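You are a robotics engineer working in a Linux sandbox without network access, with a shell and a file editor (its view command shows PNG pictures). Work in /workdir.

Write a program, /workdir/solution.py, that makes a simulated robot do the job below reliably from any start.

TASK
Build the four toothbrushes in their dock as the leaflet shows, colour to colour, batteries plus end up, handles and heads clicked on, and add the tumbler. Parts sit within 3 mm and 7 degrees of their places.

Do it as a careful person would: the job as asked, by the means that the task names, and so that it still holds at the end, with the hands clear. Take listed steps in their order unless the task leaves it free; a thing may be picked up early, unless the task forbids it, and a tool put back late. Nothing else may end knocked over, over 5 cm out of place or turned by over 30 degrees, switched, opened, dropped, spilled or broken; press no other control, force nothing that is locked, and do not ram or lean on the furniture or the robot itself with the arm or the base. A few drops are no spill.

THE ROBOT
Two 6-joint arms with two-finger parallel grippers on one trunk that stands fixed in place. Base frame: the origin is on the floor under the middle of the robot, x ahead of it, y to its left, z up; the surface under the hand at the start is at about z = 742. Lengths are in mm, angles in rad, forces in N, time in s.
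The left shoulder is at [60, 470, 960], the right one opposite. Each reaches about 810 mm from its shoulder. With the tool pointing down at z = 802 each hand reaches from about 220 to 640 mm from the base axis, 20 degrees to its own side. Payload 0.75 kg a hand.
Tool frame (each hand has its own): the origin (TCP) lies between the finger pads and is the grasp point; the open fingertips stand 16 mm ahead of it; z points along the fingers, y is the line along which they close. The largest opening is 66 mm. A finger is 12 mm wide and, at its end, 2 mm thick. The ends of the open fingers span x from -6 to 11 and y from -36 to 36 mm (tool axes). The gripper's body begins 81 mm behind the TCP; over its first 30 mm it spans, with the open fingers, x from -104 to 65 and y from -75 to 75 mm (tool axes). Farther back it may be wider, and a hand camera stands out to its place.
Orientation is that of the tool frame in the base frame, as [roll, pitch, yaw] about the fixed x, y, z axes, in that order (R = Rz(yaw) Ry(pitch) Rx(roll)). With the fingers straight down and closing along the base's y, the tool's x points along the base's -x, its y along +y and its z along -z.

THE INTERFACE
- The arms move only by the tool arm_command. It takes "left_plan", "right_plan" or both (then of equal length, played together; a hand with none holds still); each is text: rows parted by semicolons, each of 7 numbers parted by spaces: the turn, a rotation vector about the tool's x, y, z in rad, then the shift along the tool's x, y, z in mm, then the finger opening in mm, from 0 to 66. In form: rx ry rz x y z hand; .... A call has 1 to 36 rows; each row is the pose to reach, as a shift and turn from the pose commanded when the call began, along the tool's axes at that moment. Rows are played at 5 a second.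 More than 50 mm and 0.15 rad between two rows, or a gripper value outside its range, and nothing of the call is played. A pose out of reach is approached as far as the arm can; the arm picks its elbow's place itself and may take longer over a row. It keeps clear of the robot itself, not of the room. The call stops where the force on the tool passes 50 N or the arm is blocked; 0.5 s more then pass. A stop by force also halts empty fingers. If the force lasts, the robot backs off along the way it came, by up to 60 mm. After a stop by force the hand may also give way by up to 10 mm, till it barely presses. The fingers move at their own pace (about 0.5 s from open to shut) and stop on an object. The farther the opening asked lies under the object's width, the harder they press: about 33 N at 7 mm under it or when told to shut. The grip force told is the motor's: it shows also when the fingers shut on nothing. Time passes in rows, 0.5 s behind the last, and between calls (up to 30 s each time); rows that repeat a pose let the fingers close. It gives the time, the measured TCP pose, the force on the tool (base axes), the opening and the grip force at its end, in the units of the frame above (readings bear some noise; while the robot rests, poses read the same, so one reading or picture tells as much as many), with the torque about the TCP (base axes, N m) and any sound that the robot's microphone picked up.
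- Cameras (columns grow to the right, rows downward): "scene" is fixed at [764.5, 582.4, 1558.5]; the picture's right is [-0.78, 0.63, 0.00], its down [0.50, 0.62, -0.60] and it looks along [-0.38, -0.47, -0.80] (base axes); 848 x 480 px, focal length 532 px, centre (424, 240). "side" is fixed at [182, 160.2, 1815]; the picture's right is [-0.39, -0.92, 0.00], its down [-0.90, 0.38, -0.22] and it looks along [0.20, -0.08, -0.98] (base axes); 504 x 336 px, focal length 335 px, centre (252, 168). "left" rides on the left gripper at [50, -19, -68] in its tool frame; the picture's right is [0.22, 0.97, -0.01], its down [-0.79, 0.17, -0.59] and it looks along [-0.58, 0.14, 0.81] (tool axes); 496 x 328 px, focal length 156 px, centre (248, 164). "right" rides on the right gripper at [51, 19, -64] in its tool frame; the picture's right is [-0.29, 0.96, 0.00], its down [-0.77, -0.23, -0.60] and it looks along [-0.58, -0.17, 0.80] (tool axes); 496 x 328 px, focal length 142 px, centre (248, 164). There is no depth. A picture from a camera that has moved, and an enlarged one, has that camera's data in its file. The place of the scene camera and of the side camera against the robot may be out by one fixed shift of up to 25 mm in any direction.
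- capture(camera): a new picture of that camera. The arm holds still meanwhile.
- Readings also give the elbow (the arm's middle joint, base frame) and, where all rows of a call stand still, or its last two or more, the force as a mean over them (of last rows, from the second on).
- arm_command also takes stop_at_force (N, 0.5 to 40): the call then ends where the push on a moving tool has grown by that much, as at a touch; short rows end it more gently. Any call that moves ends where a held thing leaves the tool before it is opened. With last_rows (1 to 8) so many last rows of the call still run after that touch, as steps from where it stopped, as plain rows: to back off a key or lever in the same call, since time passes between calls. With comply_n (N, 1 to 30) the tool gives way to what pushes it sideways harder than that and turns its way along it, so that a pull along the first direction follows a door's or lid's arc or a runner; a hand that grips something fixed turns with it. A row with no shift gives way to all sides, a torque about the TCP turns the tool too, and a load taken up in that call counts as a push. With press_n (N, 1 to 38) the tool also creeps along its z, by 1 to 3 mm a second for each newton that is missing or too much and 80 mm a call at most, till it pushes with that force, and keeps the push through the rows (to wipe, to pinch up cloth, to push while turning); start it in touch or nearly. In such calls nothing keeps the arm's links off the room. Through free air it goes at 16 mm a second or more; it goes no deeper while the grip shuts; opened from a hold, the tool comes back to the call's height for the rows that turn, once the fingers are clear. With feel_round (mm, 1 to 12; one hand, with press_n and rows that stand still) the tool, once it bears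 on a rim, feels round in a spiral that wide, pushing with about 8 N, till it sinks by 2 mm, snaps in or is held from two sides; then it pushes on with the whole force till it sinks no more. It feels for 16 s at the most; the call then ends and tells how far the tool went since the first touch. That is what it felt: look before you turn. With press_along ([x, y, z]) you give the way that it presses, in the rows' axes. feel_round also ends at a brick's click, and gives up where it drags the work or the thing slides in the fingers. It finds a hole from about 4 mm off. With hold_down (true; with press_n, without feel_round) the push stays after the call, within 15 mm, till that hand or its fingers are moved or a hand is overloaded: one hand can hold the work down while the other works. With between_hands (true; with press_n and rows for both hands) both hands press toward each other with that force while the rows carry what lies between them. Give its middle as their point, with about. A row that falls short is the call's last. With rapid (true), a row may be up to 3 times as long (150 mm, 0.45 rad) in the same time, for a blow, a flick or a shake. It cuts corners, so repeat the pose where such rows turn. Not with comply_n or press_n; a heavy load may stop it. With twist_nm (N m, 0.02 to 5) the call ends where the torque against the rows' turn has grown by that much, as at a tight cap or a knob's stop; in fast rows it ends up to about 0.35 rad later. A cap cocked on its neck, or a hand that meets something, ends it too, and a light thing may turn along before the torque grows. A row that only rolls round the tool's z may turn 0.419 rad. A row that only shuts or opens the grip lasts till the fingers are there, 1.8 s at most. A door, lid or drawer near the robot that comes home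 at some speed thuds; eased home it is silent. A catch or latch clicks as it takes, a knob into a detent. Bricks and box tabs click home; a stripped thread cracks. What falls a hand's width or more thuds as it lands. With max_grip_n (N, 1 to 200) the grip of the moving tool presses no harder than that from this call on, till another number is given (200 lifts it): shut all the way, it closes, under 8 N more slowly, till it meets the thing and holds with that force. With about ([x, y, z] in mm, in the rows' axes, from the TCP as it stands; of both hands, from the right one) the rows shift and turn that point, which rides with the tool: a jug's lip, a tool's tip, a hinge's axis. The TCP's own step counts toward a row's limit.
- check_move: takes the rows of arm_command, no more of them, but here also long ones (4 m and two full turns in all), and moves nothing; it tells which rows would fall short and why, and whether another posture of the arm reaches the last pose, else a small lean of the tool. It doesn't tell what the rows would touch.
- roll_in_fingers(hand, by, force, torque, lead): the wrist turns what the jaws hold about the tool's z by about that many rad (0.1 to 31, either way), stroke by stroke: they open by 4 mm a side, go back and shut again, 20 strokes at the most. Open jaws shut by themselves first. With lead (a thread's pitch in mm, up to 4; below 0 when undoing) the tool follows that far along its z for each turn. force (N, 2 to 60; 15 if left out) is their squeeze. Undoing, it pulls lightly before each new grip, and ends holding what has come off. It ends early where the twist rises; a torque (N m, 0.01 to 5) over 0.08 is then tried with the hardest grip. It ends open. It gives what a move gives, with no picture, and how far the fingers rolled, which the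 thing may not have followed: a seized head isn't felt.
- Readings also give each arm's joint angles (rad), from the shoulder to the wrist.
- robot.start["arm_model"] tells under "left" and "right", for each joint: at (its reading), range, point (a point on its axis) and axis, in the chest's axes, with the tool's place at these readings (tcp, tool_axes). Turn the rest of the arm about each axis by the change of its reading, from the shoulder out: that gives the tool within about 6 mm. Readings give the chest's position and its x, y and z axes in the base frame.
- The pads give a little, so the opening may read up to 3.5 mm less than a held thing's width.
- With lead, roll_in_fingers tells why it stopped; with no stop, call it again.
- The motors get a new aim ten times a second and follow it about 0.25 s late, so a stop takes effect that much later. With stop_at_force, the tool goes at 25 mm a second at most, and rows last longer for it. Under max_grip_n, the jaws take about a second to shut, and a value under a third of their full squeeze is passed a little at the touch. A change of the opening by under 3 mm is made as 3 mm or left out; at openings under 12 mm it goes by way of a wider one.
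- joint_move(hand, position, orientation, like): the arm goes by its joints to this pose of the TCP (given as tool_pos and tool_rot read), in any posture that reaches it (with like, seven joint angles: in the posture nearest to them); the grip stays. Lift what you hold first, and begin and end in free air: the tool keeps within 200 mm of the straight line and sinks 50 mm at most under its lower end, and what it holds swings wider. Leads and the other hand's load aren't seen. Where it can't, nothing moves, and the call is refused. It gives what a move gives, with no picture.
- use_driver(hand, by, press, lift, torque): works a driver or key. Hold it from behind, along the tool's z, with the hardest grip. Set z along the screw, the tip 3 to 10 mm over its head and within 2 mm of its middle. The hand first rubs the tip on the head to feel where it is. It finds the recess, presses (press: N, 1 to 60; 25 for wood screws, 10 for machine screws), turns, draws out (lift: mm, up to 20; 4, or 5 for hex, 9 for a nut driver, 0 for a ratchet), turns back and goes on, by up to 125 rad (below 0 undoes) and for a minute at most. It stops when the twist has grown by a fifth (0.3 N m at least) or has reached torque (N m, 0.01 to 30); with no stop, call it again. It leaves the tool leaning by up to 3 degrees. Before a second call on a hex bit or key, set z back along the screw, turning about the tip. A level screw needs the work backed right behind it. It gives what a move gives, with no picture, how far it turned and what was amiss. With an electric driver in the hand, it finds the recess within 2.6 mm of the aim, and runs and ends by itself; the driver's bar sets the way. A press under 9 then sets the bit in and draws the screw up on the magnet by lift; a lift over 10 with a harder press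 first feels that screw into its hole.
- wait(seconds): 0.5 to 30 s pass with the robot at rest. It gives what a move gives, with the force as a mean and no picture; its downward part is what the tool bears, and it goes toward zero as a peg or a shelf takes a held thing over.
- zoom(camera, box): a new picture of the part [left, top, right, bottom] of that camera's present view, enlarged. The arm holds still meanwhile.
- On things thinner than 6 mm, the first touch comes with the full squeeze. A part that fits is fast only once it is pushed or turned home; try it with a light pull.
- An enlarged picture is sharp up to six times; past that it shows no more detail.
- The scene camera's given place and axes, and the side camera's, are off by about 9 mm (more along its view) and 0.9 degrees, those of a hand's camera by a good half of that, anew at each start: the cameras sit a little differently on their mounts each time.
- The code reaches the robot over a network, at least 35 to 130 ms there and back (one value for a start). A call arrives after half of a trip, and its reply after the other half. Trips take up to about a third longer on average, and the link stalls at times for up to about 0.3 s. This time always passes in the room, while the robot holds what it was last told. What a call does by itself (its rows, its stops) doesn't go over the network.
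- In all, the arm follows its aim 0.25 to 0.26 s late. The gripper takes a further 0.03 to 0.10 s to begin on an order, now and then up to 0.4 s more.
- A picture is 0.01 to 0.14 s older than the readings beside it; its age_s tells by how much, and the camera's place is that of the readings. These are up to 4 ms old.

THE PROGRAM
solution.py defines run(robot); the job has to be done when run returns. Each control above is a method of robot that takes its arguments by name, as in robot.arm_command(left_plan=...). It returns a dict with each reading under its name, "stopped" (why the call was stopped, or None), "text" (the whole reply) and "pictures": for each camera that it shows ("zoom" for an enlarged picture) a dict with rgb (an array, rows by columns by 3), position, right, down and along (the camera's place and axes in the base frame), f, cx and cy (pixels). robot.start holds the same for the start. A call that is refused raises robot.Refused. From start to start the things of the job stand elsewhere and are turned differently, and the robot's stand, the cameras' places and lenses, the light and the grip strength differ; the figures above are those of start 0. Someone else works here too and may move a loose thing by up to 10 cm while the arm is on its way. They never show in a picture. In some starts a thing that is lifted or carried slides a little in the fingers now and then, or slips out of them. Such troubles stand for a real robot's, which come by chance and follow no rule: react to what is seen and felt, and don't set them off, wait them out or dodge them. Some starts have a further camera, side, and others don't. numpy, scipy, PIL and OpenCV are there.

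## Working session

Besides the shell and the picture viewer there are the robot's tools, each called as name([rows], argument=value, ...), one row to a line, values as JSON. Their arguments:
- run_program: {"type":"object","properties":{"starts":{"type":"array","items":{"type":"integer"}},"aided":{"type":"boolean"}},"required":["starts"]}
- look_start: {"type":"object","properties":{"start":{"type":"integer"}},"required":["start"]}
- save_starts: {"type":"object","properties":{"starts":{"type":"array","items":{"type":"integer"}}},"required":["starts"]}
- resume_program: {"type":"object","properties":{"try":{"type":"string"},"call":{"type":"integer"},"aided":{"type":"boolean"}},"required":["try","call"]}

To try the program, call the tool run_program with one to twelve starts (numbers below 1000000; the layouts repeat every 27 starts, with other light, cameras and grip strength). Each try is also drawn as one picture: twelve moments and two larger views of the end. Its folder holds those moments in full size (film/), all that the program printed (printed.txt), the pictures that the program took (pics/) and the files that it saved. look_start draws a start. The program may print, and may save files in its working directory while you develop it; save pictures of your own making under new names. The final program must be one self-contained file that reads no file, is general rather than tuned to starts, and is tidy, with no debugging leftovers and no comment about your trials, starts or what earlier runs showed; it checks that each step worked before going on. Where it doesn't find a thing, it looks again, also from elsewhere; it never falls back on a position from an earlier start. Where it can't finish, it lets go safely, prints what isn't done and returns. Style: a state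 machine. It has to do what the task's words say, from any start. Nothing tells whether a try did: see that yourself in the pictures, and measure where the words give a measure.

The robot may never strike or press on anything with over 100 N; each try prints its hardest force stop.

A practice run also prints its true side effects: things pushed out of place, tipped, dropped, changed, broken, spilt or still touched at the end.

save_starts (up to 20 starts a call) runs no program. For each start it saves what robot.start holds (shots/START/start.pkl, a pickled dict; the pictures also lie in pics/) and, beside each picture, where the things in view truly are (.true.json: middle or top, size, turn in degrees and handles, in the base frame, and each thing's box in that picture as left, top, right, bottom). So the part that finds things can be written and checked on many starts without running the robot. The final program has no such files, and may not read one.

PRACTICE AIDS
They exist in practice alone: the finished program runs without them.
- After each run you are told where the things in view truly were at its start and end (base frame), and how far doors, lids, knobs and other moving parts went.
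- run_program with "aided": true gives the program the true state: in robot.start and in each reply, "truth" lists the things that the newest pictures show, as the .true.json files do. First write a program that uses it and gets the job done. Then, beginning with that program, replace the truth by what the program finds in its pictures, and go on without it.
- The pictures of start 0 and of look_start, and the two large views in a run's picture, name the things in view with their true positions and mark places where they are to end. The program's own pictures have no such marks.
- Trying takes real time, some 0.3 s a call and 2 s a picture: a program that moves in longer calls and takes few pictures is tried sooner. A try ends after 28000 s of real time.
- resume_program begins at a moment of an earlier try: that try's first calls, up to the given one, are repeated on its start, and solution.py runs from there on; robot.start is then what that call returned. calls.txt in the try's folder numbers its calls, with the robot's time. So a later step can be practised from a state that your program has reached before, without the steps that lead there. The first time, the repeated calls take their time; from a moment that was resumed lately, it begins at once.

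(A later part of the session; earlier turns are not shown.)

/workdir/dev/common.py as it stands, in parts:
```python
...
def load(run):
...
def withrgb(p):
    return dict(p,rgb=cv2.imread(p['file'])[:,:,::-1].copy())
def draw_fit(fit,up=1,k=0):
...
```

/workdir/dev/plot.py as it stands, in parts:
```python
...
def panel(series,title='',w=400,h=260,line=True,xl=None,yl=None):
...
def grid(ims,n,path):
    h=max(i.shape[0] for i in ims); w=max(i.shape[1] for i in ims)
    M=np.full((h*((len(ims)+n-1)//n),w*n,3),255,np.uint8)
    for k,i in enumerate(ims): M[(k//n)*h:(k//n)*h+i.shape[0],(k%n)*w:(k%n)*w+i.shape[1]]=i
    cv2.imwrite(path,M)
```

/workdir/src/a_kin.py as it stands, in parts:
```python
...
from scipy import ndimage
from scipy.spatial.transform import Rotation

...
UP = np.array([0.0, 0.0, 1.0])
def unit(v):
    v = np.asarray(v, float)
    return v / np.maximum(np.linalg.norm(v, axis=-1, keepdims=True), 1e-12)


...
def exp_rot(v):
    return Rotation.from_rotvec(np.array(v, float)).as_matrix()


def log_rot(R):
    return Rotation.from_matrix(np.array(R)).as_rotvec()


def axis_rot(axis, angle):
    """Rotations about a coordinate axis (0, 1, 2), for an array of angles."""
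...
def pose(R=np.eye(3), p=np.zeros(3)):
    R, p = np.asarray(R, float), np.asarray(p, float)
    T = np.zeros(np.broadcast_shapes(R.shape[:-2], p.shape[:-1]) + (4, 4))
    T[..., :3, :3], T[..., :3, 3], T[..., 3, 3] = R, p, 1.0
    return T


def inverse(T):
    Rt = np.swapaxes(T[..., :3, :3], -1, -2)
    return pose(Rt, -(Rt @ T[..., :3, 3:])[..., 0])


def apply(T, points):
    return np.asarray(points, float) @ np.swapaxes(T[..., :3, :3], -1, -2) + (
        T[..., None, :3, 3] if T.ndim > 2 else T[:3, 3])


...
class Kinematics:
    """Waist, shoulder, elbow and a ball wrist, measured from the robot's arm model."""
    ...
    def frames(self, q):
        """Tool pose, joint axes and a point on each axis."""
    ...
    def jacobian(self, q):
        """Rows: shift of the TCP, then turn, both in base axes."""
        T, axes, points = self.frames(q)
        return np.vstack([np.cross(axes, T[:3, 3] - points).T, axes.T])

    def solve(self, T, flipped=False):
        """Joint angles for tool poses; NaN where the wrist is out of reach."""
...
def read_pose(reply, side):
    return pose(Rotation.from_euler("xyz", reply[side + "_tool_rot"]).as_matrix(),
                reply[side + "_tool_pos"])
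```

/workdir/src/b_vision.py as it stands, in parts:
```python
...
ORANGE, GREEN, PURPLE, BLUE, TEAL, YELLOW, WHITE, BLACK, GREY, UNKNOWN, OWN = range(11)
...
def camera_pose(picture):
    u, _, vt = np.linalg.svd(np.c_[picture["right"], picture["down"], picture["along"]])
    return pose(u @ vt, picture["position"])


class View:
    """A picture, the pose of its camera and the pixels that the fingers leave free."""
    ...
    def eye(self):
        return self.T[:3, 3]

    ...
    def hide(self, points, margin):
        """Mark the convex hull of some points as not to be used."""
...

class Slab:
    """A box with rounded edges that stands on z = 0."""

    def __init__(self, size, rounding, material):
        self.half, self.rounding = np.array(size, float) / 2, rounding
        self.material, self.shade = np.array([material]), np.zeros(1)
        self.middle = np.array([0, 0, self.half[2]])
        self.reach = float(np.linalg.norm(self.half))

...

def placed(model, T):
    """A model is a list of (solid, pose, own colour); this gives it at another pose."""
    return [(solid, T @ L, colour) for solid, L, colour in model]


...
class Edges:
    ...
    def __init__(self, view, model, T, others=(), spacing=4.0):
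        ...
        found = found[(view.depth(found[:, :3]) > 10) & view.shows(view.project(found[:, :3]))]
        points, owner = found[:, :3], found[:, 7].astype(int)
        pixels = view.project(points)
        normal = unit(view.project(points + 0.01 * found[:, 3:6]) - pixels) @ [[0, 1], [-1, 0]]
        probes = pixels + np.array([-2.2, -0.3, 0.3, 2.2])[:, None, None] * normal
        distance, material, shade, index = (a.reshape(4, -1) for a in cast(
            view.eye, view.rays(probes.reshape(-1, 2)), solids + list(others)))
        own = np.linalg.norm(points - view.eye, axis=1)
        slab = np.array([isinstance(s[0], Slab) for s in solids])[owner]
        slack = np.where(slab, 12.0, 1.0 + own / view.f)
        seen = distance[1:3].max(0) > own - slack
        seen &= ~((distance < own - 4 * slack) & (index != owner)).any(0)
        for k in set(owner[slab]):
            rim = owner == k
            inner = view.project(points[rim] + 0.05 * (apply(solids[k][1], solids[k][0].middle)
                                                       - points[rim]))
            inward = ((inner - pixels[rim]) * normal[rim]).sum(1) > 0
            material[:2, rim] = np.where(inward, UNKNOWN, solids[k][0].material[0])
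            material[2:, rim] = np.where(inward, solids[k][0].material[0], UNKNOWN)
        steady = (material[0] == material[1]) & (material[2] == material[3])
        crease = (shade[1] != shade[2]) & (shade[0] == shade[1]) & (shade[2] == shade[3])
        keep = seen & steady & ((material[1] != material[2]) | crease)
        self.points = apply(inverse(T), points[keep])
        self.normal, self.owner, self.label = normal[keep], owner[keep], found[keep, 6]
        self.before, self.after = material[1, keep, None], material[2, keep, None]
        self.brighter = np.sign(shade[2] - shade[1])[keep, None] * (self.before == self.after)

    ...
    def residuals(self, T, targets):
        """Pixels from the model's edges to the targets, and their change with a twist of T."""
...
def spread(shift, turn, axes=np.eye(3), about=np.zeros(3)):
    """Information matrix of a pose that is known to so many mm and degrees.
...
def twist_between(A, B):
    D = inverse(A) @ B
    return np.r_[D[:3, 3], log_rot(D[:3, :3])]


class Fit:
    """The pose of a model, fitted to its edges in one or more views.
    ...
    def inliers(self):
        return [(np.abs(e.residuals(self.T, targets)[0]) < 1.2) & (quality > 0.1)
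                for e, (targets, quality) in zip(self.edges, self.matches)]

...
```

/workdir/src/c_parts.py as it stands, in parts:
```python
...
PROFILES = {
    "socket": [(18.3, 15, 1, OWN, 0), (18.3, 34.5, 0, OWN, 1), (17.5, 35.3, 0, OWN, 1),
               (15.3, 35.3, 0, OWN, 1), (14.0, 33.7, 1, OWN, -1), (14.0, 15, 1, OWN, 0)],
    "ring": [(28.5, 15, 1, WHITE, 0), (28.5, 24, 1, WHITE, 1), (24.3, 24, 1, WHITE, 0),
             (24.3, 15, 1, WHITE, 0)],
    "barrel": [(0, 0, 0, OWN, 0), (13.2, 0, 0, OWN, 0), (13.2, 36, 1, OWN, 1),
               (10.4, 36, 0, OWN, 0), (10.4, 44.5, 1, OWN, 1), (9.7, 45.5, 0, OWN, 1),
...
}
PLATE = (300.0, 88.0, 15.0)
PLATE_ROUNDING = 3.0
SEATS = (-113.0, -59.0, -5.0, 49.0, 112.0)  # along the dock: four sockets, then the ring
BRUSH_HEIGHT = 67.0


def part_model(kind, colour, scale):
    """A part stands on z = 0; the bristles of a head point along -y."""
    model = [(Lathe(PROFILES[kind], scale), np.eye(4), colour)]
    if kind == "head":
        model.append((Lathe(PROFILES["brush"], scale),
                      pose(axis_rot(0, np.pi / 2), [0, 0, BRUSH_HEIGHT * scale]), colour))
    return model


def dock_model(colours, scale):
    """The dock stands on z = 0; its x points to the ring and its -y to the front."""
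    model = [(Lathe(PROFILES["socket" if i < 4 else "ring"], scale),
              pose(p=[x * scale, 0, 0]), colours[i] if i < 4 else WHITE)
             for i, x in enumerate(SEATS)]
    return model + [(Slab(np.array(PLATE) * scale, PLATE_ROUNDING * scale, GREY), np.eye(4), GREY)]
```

View /workdir/v/a.png

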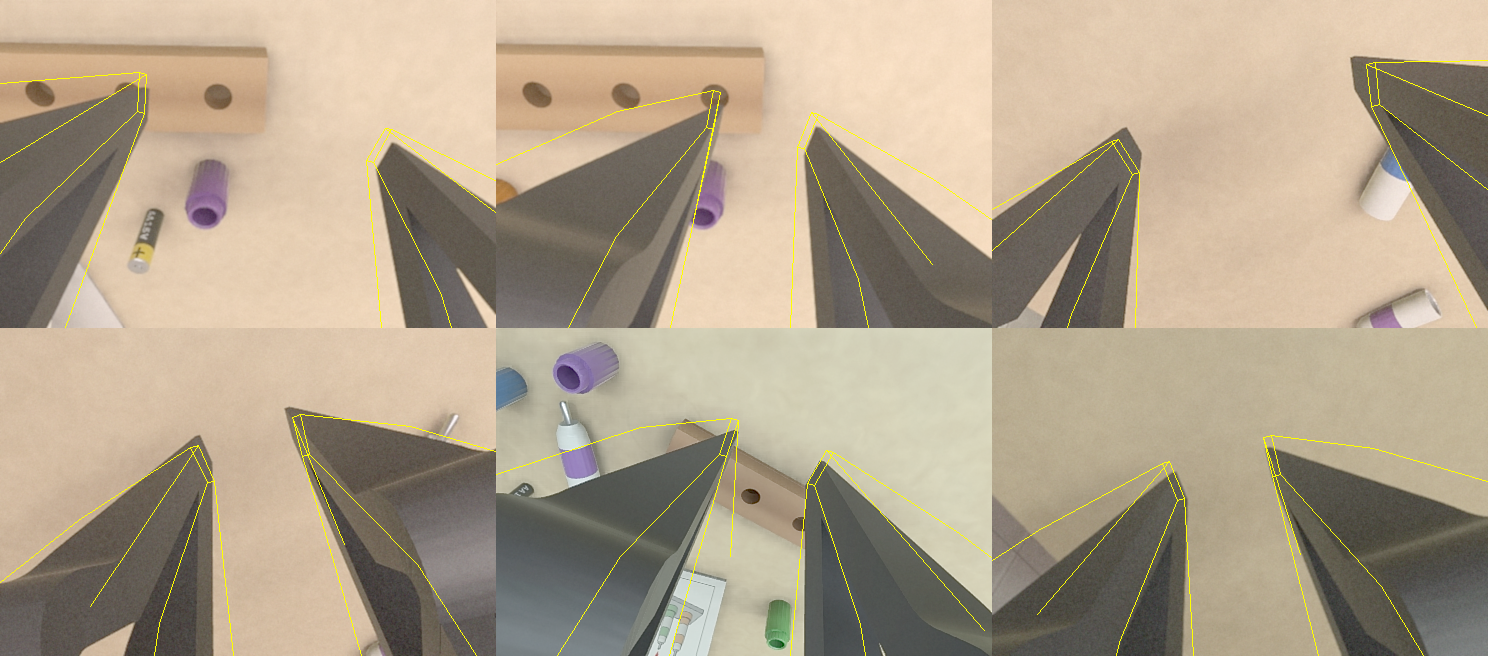

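```bash
cd /workdir; python3 - <<'E'
import re
s=open('src/b_vision.py').read()
a=s.index('class Slab:'); b=s.index('def placed(')
s=s[:a]+'''class Convex:
    """The convex hull of some corners; only its edges above a given z are used as lines."""

    def __init__(self, corners, material, lowest):
        hull = ConvexHull(corners)
        self.planes = hull.equations
        self.material = np.full(len(self.planes), material)
        self.shade = np.zeros(len(self.planes))
        self.middle = corners.mean(0)
        self.reach = float(np.linalg.norm(corners - self.middle, axis=1).max())
        self.lines = []
        for i, neighbours in enumerate(hull.neighbors):
            for k, j in enumerate(neighbours):
                ends = corners[np.delete(hull.simplices[i], k)]
                if i < j and ends[:, 2].min() >= lowest:
                    self.lines.append((i, j, *ends))

    def hit(self, eye, rays):
        closing = rays @ self.planes[:, :3].T + 1e-12
        t = -(self.planes @ np.r_[eye, 1]) / closing
        enter = np.where(closing < 0, t, -np.inf)
        near, far = enter.max(1), np.where(closing > 0, t, np.inf).min(1)
        return np.where((near < far) & (near > 1), near, np.inf), enter.argmax(1)

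    def outline(self, eye, step):
        facing = self.planes @ np.r_[eye, 1]
        points, tangents = [np.zeros((0, 3))], [np.zeros((0, 3))]
        for i, j, a, b in self.lines:
            count = int(min(np.linalg.norm(b - a) / step, 30))
            if facing[i] * facing[j] < 0 and count:
                points.append(a + np.outer((np.arange(count) + 0.5) / count, b - a))
                tangents.append(np.tile(unit(b - a), (count, 1)))
        points = np.vstack(points)
        return points, np.vstack(tangents), np.zeros(len(points))


'''+s[b:]
a=s.index('        slab = np.array('); b=s.index('        steady =')
s=s[:a]+'''        slack = 1.0 + own / view.f
        seen = distance[1:3].max(0) > own - slack
        seen &= ~((distance < own - 4 * slack) & (index != owner)).any(0)
'''+s[b:]
open('src/b_vision.py','w').write(s)
s=open('src/a_kin.py').read()
s=s.replace('from scipy.spatial.transform','from scipy.spatial import ConvexHull\nfrom scipy.spatial.transform')
open('src/a_kin.py','w').write(s)
s=open('src/c_parts.py').read()
a=s.index('    return model + [(Slab')
s=s[:a]+'''    corners = [(x * (PLATE[0] / 2 - inset), y * (PLATE[1] / 2 - inset), z)
               for x in (-1, 1) for y in (-1, 1)
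               for inset, z in ((0, 0), (0, PLATE[2] - BEVEL), (BEVEL, PLATE[2]))]
    return model + [(Convex(np.array(corners) * scale, GREY, 1.0), np.eye(4), GREY)]


def finger_corners(opening, sign, sections=FINGER):
    return np.array([(x, sign * (opening / 2 + y), z) for z, back, front, inner, outer in sections
                     for x in (back, front) for y in (inner, outer)])


def fingertips_model(opening):
    return [(Convex(finger_corners(opening, sign, FINGER[:2]), BLACK, -np.inf), np.eye(4), BLACK)
            for sign in (-1, 1)]
'''
s=s.replace('PLATE_ROUNDING = 3.0','BEVEL = 1.5').replace('BRUSH_HEIGHT = 67.0\n','''BRUSH_HEIGHT = 67.0
# Sections of a finger in the tool's frame: z, x from and to, y from and to beyond the opening.
FINGER = [(16.0, -4.0, 8.0, 0.0, 0.8), (-15.0, -12.0, 16.0, 0.0, 13.0), (-45.0, -24.0, 27.0, 0.0, 21.0),
          (-60.0, -24.0, 27.0, 0.0, 21.0)]
''')
open('src/c_parts.py','w').write(s)
s=open('src/b_vision.py').read()
s=s.replace('ends[:, 2].min() >= lowest','ends[:, 2].mean() > lowest')
open('src/b_vision.py','w').write(s)
s=open('src/c_parts.py').read()
s=s.replace('GREY, 1.0)','GREY, 10.0)').replace('BLACK, -np.inf)','BLACK, -5.0)')
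open('src/c_parts.py','w').write(s)
E
cd dev; cat > an7.py <<'E'
from common import *
import c_parts
from c_parts import *
from scipy.optimize import least_squares
# groups: list of (Xgiven, [(picture, gap)])
G=[]
for run in ('005_start12','005_start2'):
    log=load(run); g={}
    for i,(n,k,r) in enumerate(log):
        if n=='note:fingers':
            r=log[i-2][2]; s=k['side']; p=withrgb(log[i+2][2]['pictures']['zoom'])
            if r[s+'_finger_gap']>5: g.setdefault(s,(inverse(read_pose(r,s))@camera_pose(p),[]))[1].append((p,r[s+'_finger_gap']))
    G+=g.values()
for run in ('004_start0','004_start1','004_start6'):
    log=load(run); g={}
    for i,(n,k,r) in enumerate(log):
        if n=='zoom':
            s=k['camera']; p=r['pictures']['zoom']; r=log[i-2][2]
            l=g.setdefault(s,(inverse(read_pose(r,s))@camera_pose(p),[]))[1]
            if len(l)<8: l.append((withrgb(p),r[s+'_finger_gap']))
    G+=g.values()
for st in (3,4,5,7,8,9,10,11,13):
    S=pickle.load(open(f'/workdir/shots/{st}/start.pkl','rb'))
    for s in ('left','right'): G.append((inverse(read_pose(S,s))@camera_pose(S['pictures'][s]),[(S['pictures'][s],66.)]))
Ts=[np.eye(4) for g in G]
for it in range(5):
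    H=np.eye(8)*1e-2; b=np.zeros(8); ims=[]; sh=[]
    for gi,(X,ps) in enumerate(G):
        A=np.zeros((14,14)); y=np.zeros(14); pr=spread(3,.35,about=X[:3,3]); A[:6,:6]=pr; y[:6]=pr@twist_between(Ts[gi],np.eye(4))
        for p,gap in ps:
            f=Fit([View(p,X)],fingertips_model(gap),Ts[gi],spread(3,.35,about=X[:3,3]),search=8 if it<2 else 0); sh.append(f.share)
            if gi in (0,3) and gap>20: ims.append(draw_fit(f))
            e=f.edges[0]; r,J=e.residuals(Ts[gi],f.matches[0][0]); w=f.matches[0][1]*f.inliers()[0]*(f.share>.4)
            P=e.points; F=np.array(FINGER[:2]); u=(F[0,0]-P[:,2])/(F[0,0]-F[1,0]); sec=F[0]+(F[1]-F[0])*u[:,None]
            fx=(P[:,0]-sec[:,1])/(sec[:,2]-sec[:,1]); fy=(abs(P[:,1])-gap/2-sec[:,3])/(sec[:,4]-sec[:,3]); jy=J[:,1]*np.sign(P[:,1])
            B=np.c_[J[:,0]*(1-fx),J[:,0]*fx,jy*(1-fy),jy*fy]; J=np.c_[J,B*(1-u)[:,None],B*u[:,None]]
            A+=J.T@(w[:,None]*J); y+=J.T@(w*r)
        Ai=np.linalg.inv(A[:6,:6]); H+=A[6:,6:]-A[6:,:6]@Ai@A[:6,6:]; b+=y[6:]-A[6:,:6]@Ai@y[:6]
        G[gi]=(X,ps); st=Ai@y[:6]; Ts[gi]=Ts[gi]@pose(exp_rot(st[3:]),st[:3])
    d=np.linalg.solve(H,b)
    for k in (0,1): FINGER[k]=(FINGER[k][0],*(np.array(FINGER[k][1:])+d[4*k:4*k+4]))
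    print(np.array(FINGER[:2]).ravel(),np.sqrt(np.diag(np.linalg.inv(H))),np.mean(sh))
E=np.array([np.r_[(inverse(T)@g[0])[:3,3]-g[0][:3,3],57.3*log_rot(T[:3,:3].T)] for T,g in zip(Ts,G)])
print(E[:10]); print(E.mean(0),E.std(0))
grid(ims,3,'../v/a.png')
E
time python3 an7.py
```

```text
[ 16.    -1.53   8.53   0.1    1.47 -15.    -9.87  14.92   0.84  15.26] [0.59 0.59 0.04 0.1  0.61 0.58 0.07 0.13] 0.5758719600119976
[ 16.    -0.72   8.91   0.09   1.52 -15.   -10.68  15.05   1.94  15.53] [0.58 0.57 0.02 0.06 0.58 0.57 0.05 0.11] 0.7874460428548683
[ 16.    -1.2    8.65   0.06   1.59 -15.   -11.25  14.91   2.55  15.23] [0.57 0.57 0.02 0.05 0.58 0.57 0.04 0.1 ] 0.8981195398991806
[ 16.    -1.19   8.68   0.02   1.62 -15.   -12.11  14.9    3.01  15.25] [0.57 0.57 0.02 0.05 0.57 0.57 0.03 0.1 ] 0.9584072391699083
[ 16.    -1.15   8.71   0.     1.62 -15.   -12.25  14.92   3.08  15.25] [0.57 0.57 0.02 0.06 0.57 0.57 0.03 0.1 ] 0.971013141878781
[[  1.76  -1.18   3.37   0.32   0.23   0.11]
 [  2.46   1.43 -10.86  -0.09   0.04   0.3 ]
 [  6.37  -1.2   -4.6    0.22  -0.22  -0.26]
 [  5.25  -0.29  -3.72  -0.45  -0.03   0.15]
 [ -0.4    2.76   1.43   0.51   0.67   0.42]
 [ -9.02  -0.31   7.93  -0.02  -0.24  -0.2 ]
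 [ -0.95   0.27   3.86   0.6   -0.08  -0.74]
 [  1.7    3.76   1.49  -0.19  -0.25   0.13]
 [  3.42   2.68  -3.39  -0.2    0.07   0.21]
 [  3.7    0.56  -3.75  -0.52   0.23  -0.37]]
[ 0.01  0.58 -0.44 -0.02  0.01  0.02] [4.3  2.39 4.69 0.26 0.17 0.26]
real	0m5.254s
user	0m5.298s
sys	0m0.120s
```

View /workdir/v/a.png

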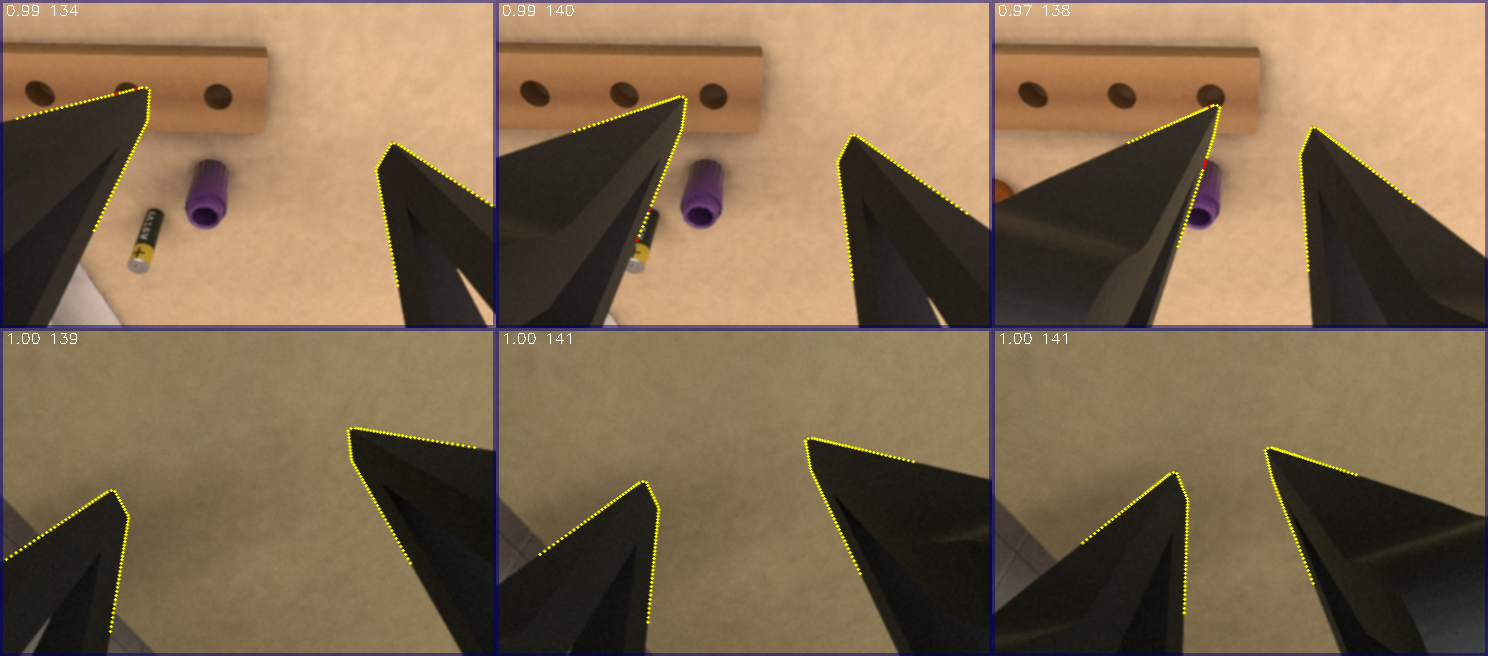

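```bash
cd /workdir; python3 - <<'E'
s=open('src/c_parts.py').read()
a=s.index('FINGER = ['); b=s.index('def part_model')
s=s[:a]+'''FINGER = [(16.0, -1.15, 8.7, 0.0, 1.62), (-15.0, -12.25, 14.9, 3.08, 15.25),
          (-45.0, -24.0, 26.0, 3.0, 23.0), (-62.0, -24.0, 27.0, 3.0, 23.0)]


'''+s[b:]
open('src/c_parts.py','w').write(s)
E
cd dev; cat > ba.py <<'E'
from common import *
import c_parts
from c_parts import *
def mount(S,s):
    X=inverse(read_pose(S,s))@camera_pose(S['pictures'][s]); p=S['pictures'][s]
    if 'rgb' not in p: p=withrgb(p)
    fs=[Fit([View(p,X)],fingertips_model(S[s+'_finger_gap']),pose(p=X[:3,2]*d),spread((4,4,8),.35,X[:3,:3],X[:3,3]),search=8) for d in (-8,0,8)]
    f=max(fs,key=lambda f:f.share)
    return inverse(f.T)@X
def handview(p,T,X,gap):
    v=View(withrgb(p),T@X)
    for sg in (-1,1): v.hide(apply(T,finger_corners(gap,sg)),3)
    return v
def ba_step(fits,lathes,extra=None,n_extra=0,damp=4.,minshare=.5):
    """lathes: {profile name: owners}; fits: list of (fit, model, scale)"""
    off={}; n=0
    for k in lathes: off[k]=n; n+=2*len(PROFILES[k])
    N=n+n_extra; H=np.eye(N)*damp; b=np.zeros(N); rs=[]
    for f,model,sc in fits:
        if f.share<minshare: continue
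        A=np.zeros((6+N,6+N)); y=np.zeros(6+N); A[:6,:6]=f.prior; y[:6]=f.prior@twist_between(f.T,f.guess)
        for e,(tg,q) in zip(f.edges,f.matches):
            r,J=e.residuals(f.T,tg); w=q/(1+(r/1.)**2/2)**2; B=np.zeros((len(r),N)); rs.append(r[q>.1])
            for k,owners in lathes.items():
                for o in owners:
                    m=np.flatnonzero(e.owner==o); L=model[o][1]; P=apply(inverse(L),e.points[m]); Jl=J[m,:3]@L[:3,:3]
                    jr=(Jl[:,:2]*unit(P[:,:2])).sum(1)*sc; jz=Jl[:,2]*sc; i=np.floor(e.label[m]).astype(int); u=e.label[m]-i
                    B[m,off[k]+2*i]+=jr*(1-u); B[m,off[k]+2*i+1]+=jz*(1-u)
                    j=np.minimum(i+1,len(PROFILES[k])-1); B[m,off[k]+2*j]+=jr*u; B[m,off[k]+2*j+1]+=jz*u
            if extra: B[:,n:]=extra(e,J)*sc
            J=np.c_[J,B]; A+=J.T@(w[:,None]*J); y+=J.T@(w*r)
        Ai=np.linalg.inv(A[:6,:6]); H+=A[6:,6:]-A[6:,:6]@Ai@A[:6,6:]; b+=y[6:]-A[6:,:6]@Ai@y[:6]
    print('share',np.percentile([f.share for f,_,_ in fits],[5,25,50,75]),'mad',np.median(abs(np.concatenate(rs))))
    return H,b,off,n
def tie(H,b,terms,val=0,w=1e6):
    v=np.zeros(len(b))
    for i,c in terms: v[i]=c
    H+=w*np.outer(v,v); b+=w*v*val
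def update(d,off):
    for k,o in off.items():
        PROFILES[k]=[(round(float(p[0]+d[o+2*i]),2) if p[0] else 0,round(float(p[1]+d[o+2*i+1]),2),*p[2:]) for i,p in enumerate(PROFILES[k])]
E
cat > an8.py <<'E'
from ba import *
import time
V=[]
for run in ('004_start0','004_start1','004_start6'):
    log=load(run); S=log[0][2]; X={s:mount(S,s) for s in ('left','right')}
    t=S['truth'][0]; D=pose(axis_rot(2,np.radians(t['yaw'])),[*t['centre'][:2],t['foot_top_z'][0]]); sc=t['size'][0]/300
    for i,(n,k,r) in enumerate(log):
        if n=='zoom' and len(log[i-2][1][k['camera']+'_plan'].split(';'))!=5:
            s=k['camera']; r0=log[i-2][2]
            V.append([r['pictures']['zoom'],read_pose(r0,s),X[s],r0[s+'_finger_gap'],D,sc,0])
def extra(e,J):
    B=np.zeros((len(J),8))
    for k in range(5): B[e.owner==k,k]=J[e.owner==k,0]
    m=e.owner==5; P=e.points; end=abs(P[:,0])/150>abs(P[:,1])/43
    B[:,5]=m*end*J[:,0]*np.sign(P[:,0])/2; B[:,6]=m*~end*J[:,1]*np.sign(P[:,1])/2; B[:,7]=m*J[:,2]
    return B
for it in range(5):
    fits=[]; t0=time.time()
    for v in V:
        p,T,X,gap,D,sc,ok=v; m=dock_model((0,1,2,3),sc)
        f=Fit([handview(p,T,X,gap)],m,D,spread(10,4,about=apply(inverse(D),T[:3,3])),search=0 if ok else 35); fits.append((f,m,sc))
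        if f.share>.55: v[4]=f.T; v[6]=1
        if len(fits)%18!=3 and f.edges: f.edges[0].view.rgb=None
    print((time.time()-t0)/len(V))
    H,b,off,n=ba_step(fits,{'socket':range(4),'ring':[4]},extra,8)
    tie(H,b,[(n+5,1)]); tie(H,b,[(5,1)]); tie(H,b,[(7,1)]); o=off['ring']
    for a,c in ((1,11),(1,o+1),(1,o+7),(1,n+7),(o+3,o+5)): tie(H,b,[(a,1),(c,-1)])
    d=np.linalg.solve(H,b); update(d,off); c_parts.SEATS=tuple(np.round(c_parts.SEATS+d[n:n+5],2)); c_parts.PLATE=tuple(c_parts.PLATE+d[n+5:])
    print([[p[:2] for p in PROFILES[k]] for k in off],np.array(c_parts.SEATS),np.array(c_parts.PLATE))
grid([draw_fit(f[0]) for f in fits[2::18] if f[0].edges][:9],3,'../v/a.png')
E
time python3 an8.py
```

```text
0.03840998207650533
share [0.73 0.81 0.85 0.88] mad 0.4138395855700521
[[(18.3, 15.32), (18.59, 34.14), (17.19, 35.3), (16.05, 35.3), (14.13, 32.78), (14.37, 15.32)], [(27.95, 15.32), (28.26, 24.79), (23.84, 24.79), (24.4, 15.32)]] [-113.87  -59.74   -5.6    48.54  111.94] [300.    87.16  15.32]
0.0259746377061053
share [0.77 0.86 0.9  0.93] mad 0.23687062576831242
[[(18.26, 15.48), (18.63, 34.27), (17.3, 35.3), (15.9, 35.3), (14.15, 32.8), (14.52, 15.48)], [(27.58, 15.48), (28.19, 25.16), (23.67, 25.16), (24.59, 15.48)]] [-114.08  -59.94   -5.79   48.37  111.79] [300.    86.93  15.48]
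0.026186611594223395
share [0.78 0.87 0.9  0.93] mad 0.22337325588682455
[[(18.22, 15.63), (18.63, 34.46), (17.48, 35.3), (15.67, 35.3), (14.16, 32.95), (14.59, 15.63)], [(27.32, 15.63), (28.17, 25.43), (23.61, 25.43), (24.81, 15.63)]] [-114.15  -60.03   -5.89   48.26  111.66] [300.    86.84  15.63]
0.02605621872878656
share [0.78 0.87 0.91 0.93] mad 0.22350175357423957
[[(18.19, 15.79), (18.63, 34.67), (17.73, 35.3), (15.45, 35.3), (14.16, 33.14), (14.62, 15.79)], [(27.1, 15.79), (28.16, 25.67), (23.59, 25.67), (25.05, 15.79)]] [-114.18  -60.07   -5.96   48.19  111.56] [300.    86.81  15.79]
0.02739818735820491
share [0.78 0.88 0.91 0.93] mad 0.2253866062206791
[[(18.17, 15.96), (18.62, 34.87), (17.99, 35.3), (15.26, 35.3), (14.16, 33.32), (14.64, 15.96)], [(26.89, 15.95), (28.15, 25.88), (23.58, 25.88), (25.31, 15.96)]] [-114.19  -60.1    -5.99   48.15  111.5 ] [300.    86.79  15.96]
real	0m30.852s
user	0m30.551s
sys	0m0.431s
```

View /workdir/v/a.png

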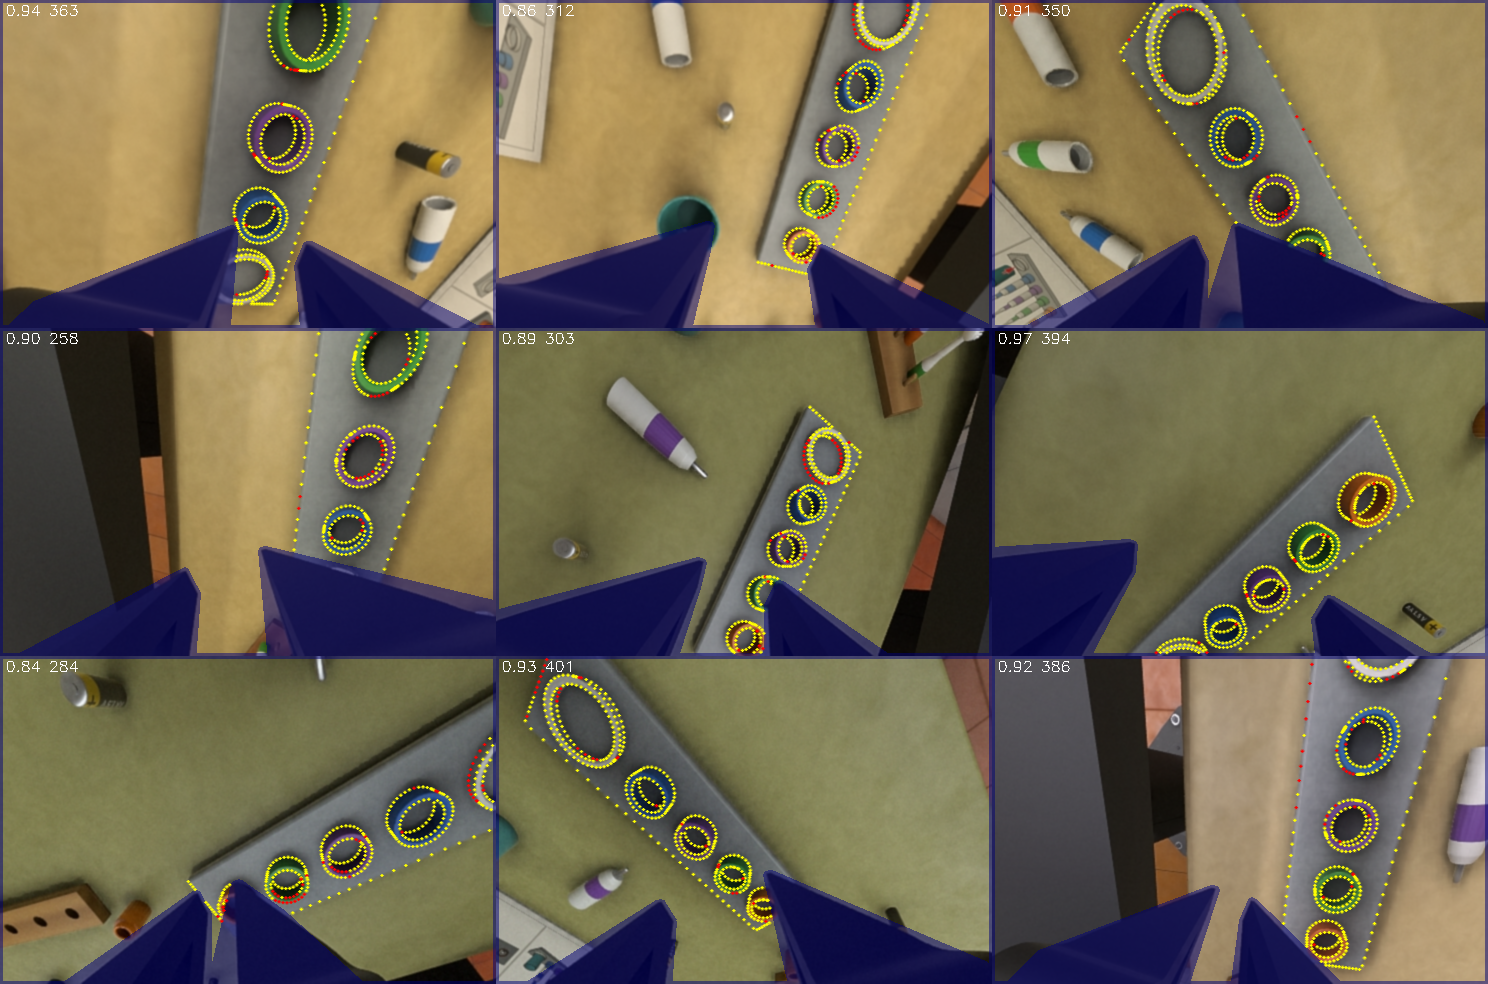

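```bash
cd /workdir; python3 - <<'E'
s=open('src/c_parts.py').read()
a=s.index('    "socket"'); b=s.index('    "barrel"')
s=s[:a]+'''    "socket": [(18.3, 16, 1, OWN, 0), (18.55, 34.6, 0, OWN, 1), (17.8, 35.3, 0, OWN, 1),
               (15.4, 35.3, 0, OWN, 1), (14.2, 33.3, 1, OWN, -1), (14.5, 16, 1, OWN, 0)],
    "ring": [(28.0, 16, 0, WHITE, 0), (28.05, 26, 1, WHITE, 1), (23.6, 26, 1, WHITE, 0),
             (23.7, 16, 0, WHITE, 0)],
'''+s[b:]
s=s.replace('PLATE = (300.0, 88.0, 15.0)','PLATE = (299.3, 86.6, 16.0)').replace('(-113.0, -59.0, -5.0, 49.0, 112.0)','(-114.0, -60.0, -6.0, 48.0, 111.2)')
open('src/c_parts.py','w').write(s)
E
cd dev; cat > an9.py <<'E'
from ba import *
out={}
for run in ('004_start0','004_start1','004_start6'):
    log=load(run); S=log[0][2]; X={s:mount(S,s) for s in ('left','right')}
    t=S['truth'][0]; D=pose(axis_rot(2,np.radians(t['yaw'])),[*t['centre'][:2],t['foot_top_z'][0]]); sc=t['size'][0]/300; m=dock_model((0,1,2,3),sc); L=[]
    for i,(n,k,r) in enumerate(log):
        if n=='zoom':
            s=k['camera']; r0=log[i-2][2]; T=read_pose(r0,s)
            f=Fit([handview(r['pictures']['zoom'],T,X[s],r0[s+'_finger_gap'])],m,D,spread(10,4,about=apply(inverse(D),T[:3,3])),search=35)
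            L.append(dict(side=s,T=T,rel=inverse(f.T)@T,share=f.share,info=f.information,C=log[i-1][1]['C'],qr=np.array(r0[s+'_joint angles'])[[0,1,3,4,5,6]],small=len(log[i-2][1][s+'_plan'].split(';'))==5,F=r0[s+'_ft_force'],M=r0[s+'_wrist_torque']))
    out[run]=(S,D,sc,L,X)
pickle.dump(out,open('kin.pkl','wb'))
E
python3 an9.py; cat > an10.py <<'E'
from ba import *
out=pickle.load(open('kin.pkl','rb')); ims=[]
def grav(K,q):
    T,ax,pt=K.frames(q)
    ms=[(0.8,pt[1]+0.67*(pt[2]-pt[1]),2),(0.85,pt[2]+0.63*(pt[3]-pt[2]),3),(0.75,apply(T,[-20,0,-110]),6)]
    return sum(np.array([np.cross(c-pt[j],[0,0,-9.81*m])@ax[j]/1000*(j<nj) for j in range(6)]) for m,c,nj in ms)
if __name__=='__main__':
  for run,(S,D,sc,L,X) in out.items():
    R={}
    for s in ('left','right'):
        K=Kinematics(S['arm_model'][s],S['chest position']); rows=[]
        for l in L:
            if l['side']==s and l['share']>.7:
                q=K.solve(l['T']); tw=np.r_[(D@l['rel'])[:3,3]-l['T'][:3,3],log_rot((D@l['rel'])[:3,:3]@l['T'][:3,:3].T)]
                rows.append(np.r_[1000*(K.solve(D@l['rel'])-q),grav(K,q),q,tw[:3],tw[3:]*57.3,l['small']])
        R[s]=np.array(rows); print(run,s,R[s][:,18:24].mean(0),R[s][:,18:24].std(0))
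    ims+=[panel([(R[s][:,6+j] if j else R[s][:,12],R[s][:,j]) for s in R],f'{run} j{j} true-read vs g',w=300,h=230,line=False) for j in range(6)]
    if run=='004_start0': last=[panel([(np.arange(int(R[s][:,24].sum())),R[s][R[s][:,24]>0,j]) for s in R],f'small moves j{j}',w=300,h=230) for j in range(6)]
  grid(ims+last,6,'../v/a.png')
E
python3 an10.py
```

```text
004_start0 left [-1.27  0.79  0.6  -1.09  1.59  1.58] [1.89 1.35 3.06 0.51 0.56 0.46]
004_start0 right [ 2.17 -7.97  1.61 -1.13  1.36  1.09] [2.28 4.21 2.   0.7  0.75 1.02]
004_start1 left [-0.31 -0.16 -2.22  0.97  0.71  2.25] [1.74 0.79 1.03 0.9  0.95 0.73]
004_start1 right [ 1.72  3.   -3.76 -2.93 -3.55  1.08] [3.5  3.12 4.53 1.27 2.07 1.23]
004_start6 left [-1.06  0.46  2.82 -2.13  2.49  2.99] [2.89 1.71 2.55 0.38 0.42 0.58]
004_start6 right [-3.16  2.84  4.01  2.1  -1.59  1.34] [3.39 1.65 1.85 0.68 0.95 0.86]
```

View /workdir/v/a.png

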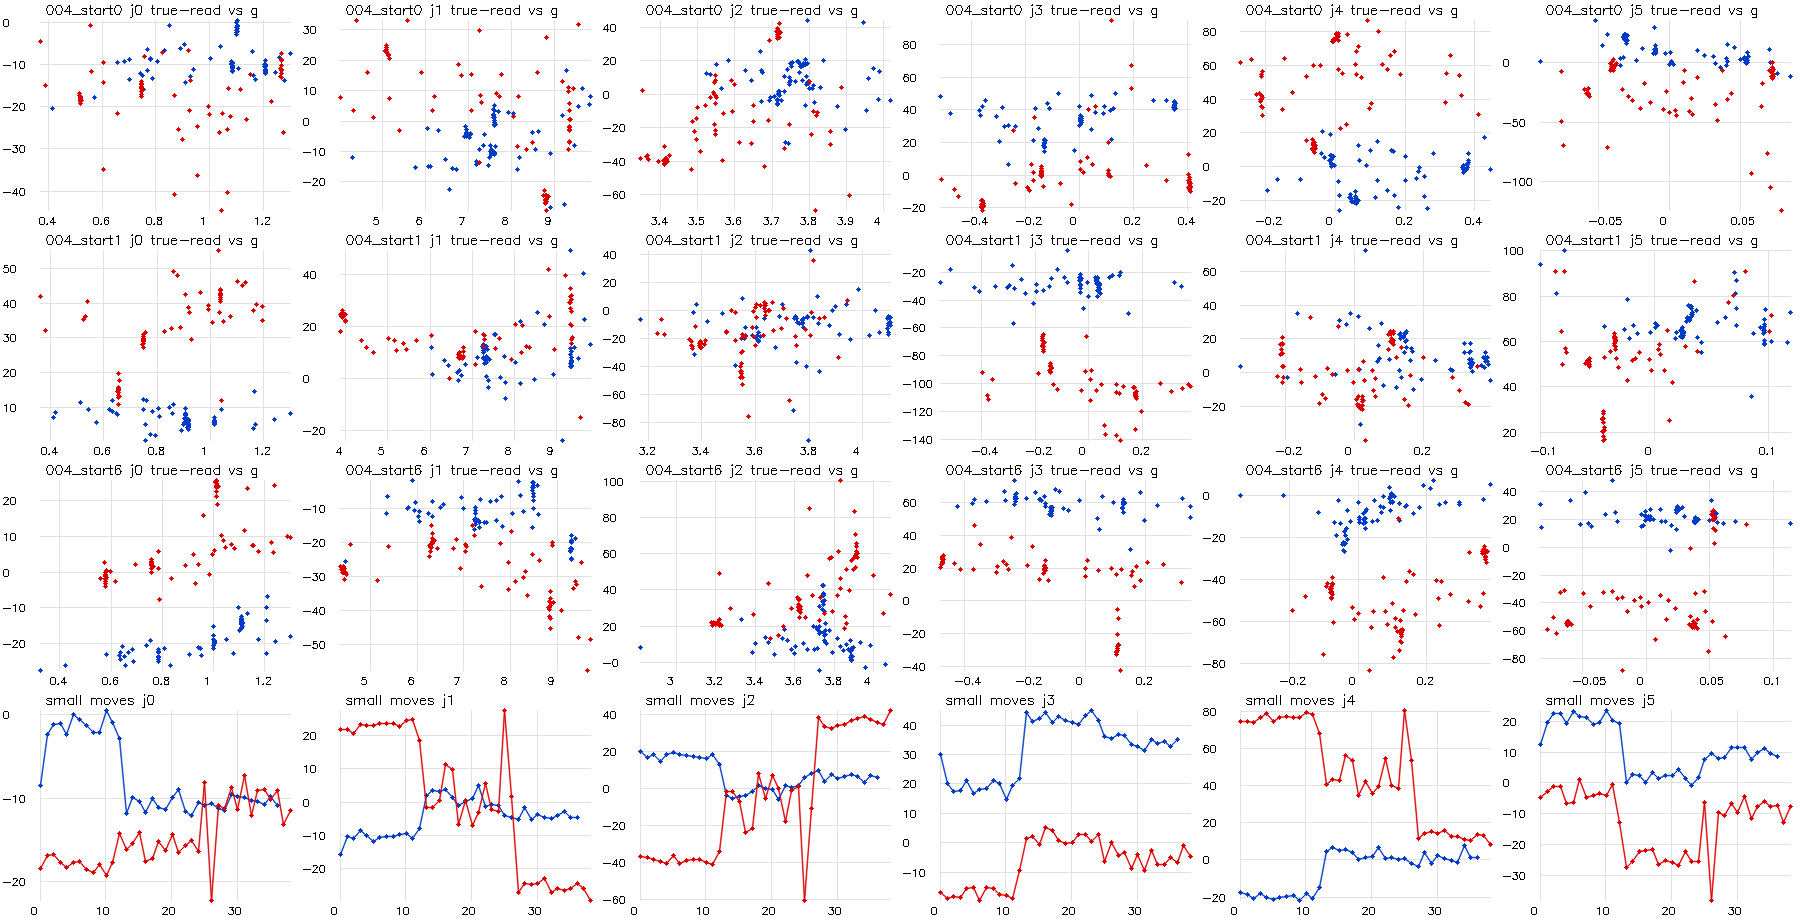

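```bash
cd /workdir/dev; cat > an11.py <<'E'
from an10 import *
def feats(K,l):
    q=K.solve(l['T']); T,ax,pt=K.frames(q); J=K.jacobian(q); g=grav(K,q); R=T[:3,:3]; p=T[:3,3]; Z=np.zeros((3,3))
    lag=q-K.solve(l['C'])
    def rot(a,c): return np.r_[np.cross(a,p-c),a][:,None]
    def tr(a): return np.r_[a,0,0,0][:,None]
    up=unit(pt[2]-pt[1]); fo=unit(pt[3]-pt[2])
    return {'off':(J,.04),'toolp':(np.r_[R,Z],5),'toolr':(np.r_[Z,R],.02),'basep':(np.r_[np.eye(3),Z],5),'baser':(np.hstack([rot(a,pt[0]) for a in np.eye(3)[:2]]),.01),
     'grav':((J*(g/[1,10,4,.5,.5,.1]))[:,1:],.02),
     'links':(np.hstack([tr(up),tr(fo),tr(ax[1]),tr(np.cross(fo,ax[1])),tr(ax[4]),tr(np.cross(ax[4],fo)),tr(np.cross(ax[4],ax[5]))]),3),
     'twist':(np.hstack([rot(np.cross(ax[0],ax[1]),pt[0]),rot(up,pt[2]),rot(np.cross(up,ax[1]),pt[2]),rot(np.cross(fo,ax[1]),pt[3]),rot(np.cross(ax[3],ax[4]),pt[3]),rot(np.cross(ax[5],ax[4]),pt[3])]),.01),
     'gain':(J*q,.02),'sin':(np.c_[J*np.sin(q),J*np.cos(q)],.02),'sin2':(np.c_[J*np.sin(2*q),J*np.cos(2*q)],.01),
     'gsign':((J*np.tanh(g/[1,1,1,.05,.05,.02]))[:,3:],.01),
     'lag':(J*np.clip((lag-[0,.018,.008,0,0,0])/[.002,.01,.008,.004,.004,.004],-1,1),.005)}
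def fit(run,s,names,show=False):
    S,D,sc,L,X=out[run]; K=Kinematics(S['arm_model'][s],S['chest position']); A=[];y=[]
    for l in L:
        if l['side']==s and l['share']>.75 and not l['small']:
            F=feats(K,l); Tm=D@l['rel']; d=Tm[:3,3]-D[:3,3]
            F['dock']=(np.c_[np.r_[np.eye(3),np.zeros((3,3))]*.3,np.r_[np.cross(UP,d),UP]*.005,np.r_[d,0,0,0]*.003],1)
            A.append(np.hstack([F[n][0]*F[n][1] for n in names])); y.append(np.r_[Tm[:3,3]-l['T'][:3,3],log_rot(Tm[:3,:3]@l['T'][:3,:3].T)])
    W=1/np.array([.5,.5,.5,.003,.003,.003]); A=np.array(A); y=np.array(y); Aw=(A*W[:,None]).reshape(-1,A.shape[2]); yw=(y*W).ravel()
    Hi=np.linalg.inv(Aw.T@Aw+np.eye(A.shape[2])); x=Hi@Aw.T@yw; r=y-A@x
    loo=np.array([np.linalg.solve(np.eye(6)-Aw[6*i:6*i+6]@Hi@Aw[6*i:6*i+6].T,r[i]*W)/W for i in range(len(r))])
    if show:
        i=0
        for n in names:
            k=F[n][0].shape[1]; print('  ',n,np.round(x[i:i+k]*F[n][1]*(1000 if F[n][1]<.5 else 1),1),end=''); i+=k
        print()
    return np.sqrt((loo[:,:3]**2).sum(1).mean()),57.3*np.sqrt((loo[:,3:]**2).sum(1).mean())
if __name__=='__main__':
  base=['dock','off','toolp','toolr']
  for names in [['dock','off'],['dock','off','basep'],base]+[base+[k] for k in ('basep','grav','links','twist','gain','sin')]+[base+['basep',k] for k in ('baser','grav','links','twist','gain','sin','sin2','gsign','lag')]:
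    print(names[1:],' '.join('%.2f/%.2f'%fit(run,s,names) for run in out for s in ('left','right')))
E
python3 an11.py
```

```text
['off'] 1.85/0.53 2.09/0.58 1.78/0.55 2.63/0.78 1.34/0.39 1.77/0.43
['off', 'basep'] 1.87/0.54 2.10/0.58 1.75/0.55 2.61/0.78 1.26/0.39 1.66/0.42
['off', 'toolp', 'toolr'] 1.85/0.45 1.95/0.56 1.77/0.48 2.36/0.60 1.31/0.39 1.76/0.45
['off', 'toolp', 'toolr', 'basep'] 1.87/0.46 1.96/0.55 1.73/0.48 2.37/0.61 1.27/0.39 1.66/0.43
['off', 'toolp', 'toolr', 'grav'] 1.83/0.47 1.93/0.53 1.76/0.48 2.22/0.61 1.28/0.40 1.80/0.44
['off', 'toolp', 'toolr', 'links'] 1.65/0.40 1.99/0.54 1.73/0.47 2.10/0.60 1.26/0.38 1.67/0.43
['off', 'toolp', 'toolr', 'twist'] 1.72/0.38 1.99/0.55 1.81/0.48 2.27/0.59 1.37/0.40 1.78/0.45
['off', 'toolp', 'toolr', 'gain'] 1.84/0.47 1.94/0.55 1.80/0.49 2.32/0.60 1.29/0.40 1.80/0.47
['off', 'toolp', 'toolr', 'sin'] 1.81/0.49 1.96/0.56 1.82/0.48 2.25/0.62 1.31/0.39 1.77/0.49
['off', 'toolp', 'toolr', 'basep', 'baser'] 1.21/0.36 1.81/0.54 1.63/0.47 2.21/0.64 1.24/0.39 1.63/0.42
['off', 'toolp', 'toolr', 'basep', 'grav'] 1.85/0.47 1.94/0.53 1.72/0.48 2.23/0.62 1.29/0.39 1.69/0.42
['off', 'toolp', 'toolr', 'basep', 'links'] 1.67/0.40 1.98/0.54 1.72/0.47 2.08/0.60 1.29/0.38 1.66/0.43
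['off', 'toolp', 'toolr', 'basep', 'twist'] 1.74/0.38 1.99/0.54 1.76/0.48 2.27/0.59 1.32/0.39 1.67/0.44
['off', 'toolp', 'toolr', 'basep', 'gain'] 1.84/0.47 1.95/0.55 1.74/0.49 2.34/0.61 1.29/0.39 1.69/0.42
['off', 'toolp', 'toolr', 'basep', 'sin'] 1.81/0.50 1.99/0.55 1.77/0.48 2.26/0.63 1.32/0.38 1.67/0.43
['off', 'toolp', 'toolr', 'basep', 'sin2'] 1.81/0.49 2.00/0.55 1.80/0.48 2.27/0.63 1.34/0.39 1.68/0.43
['off', 'toolp', 'toolr', 'basep', 'gsign'] 1.83/0.48 1.96/0.54 1.74/0.47 2.38/0.61 1.27/0.38 1.66/0.43
['off', 'toolp', 'toolr', 'basep', 'lag'] 1.87/0.47 2.00/0.55 1.74/0.46 2.26/0.64 1.30/0.38 1.66/0.43
```

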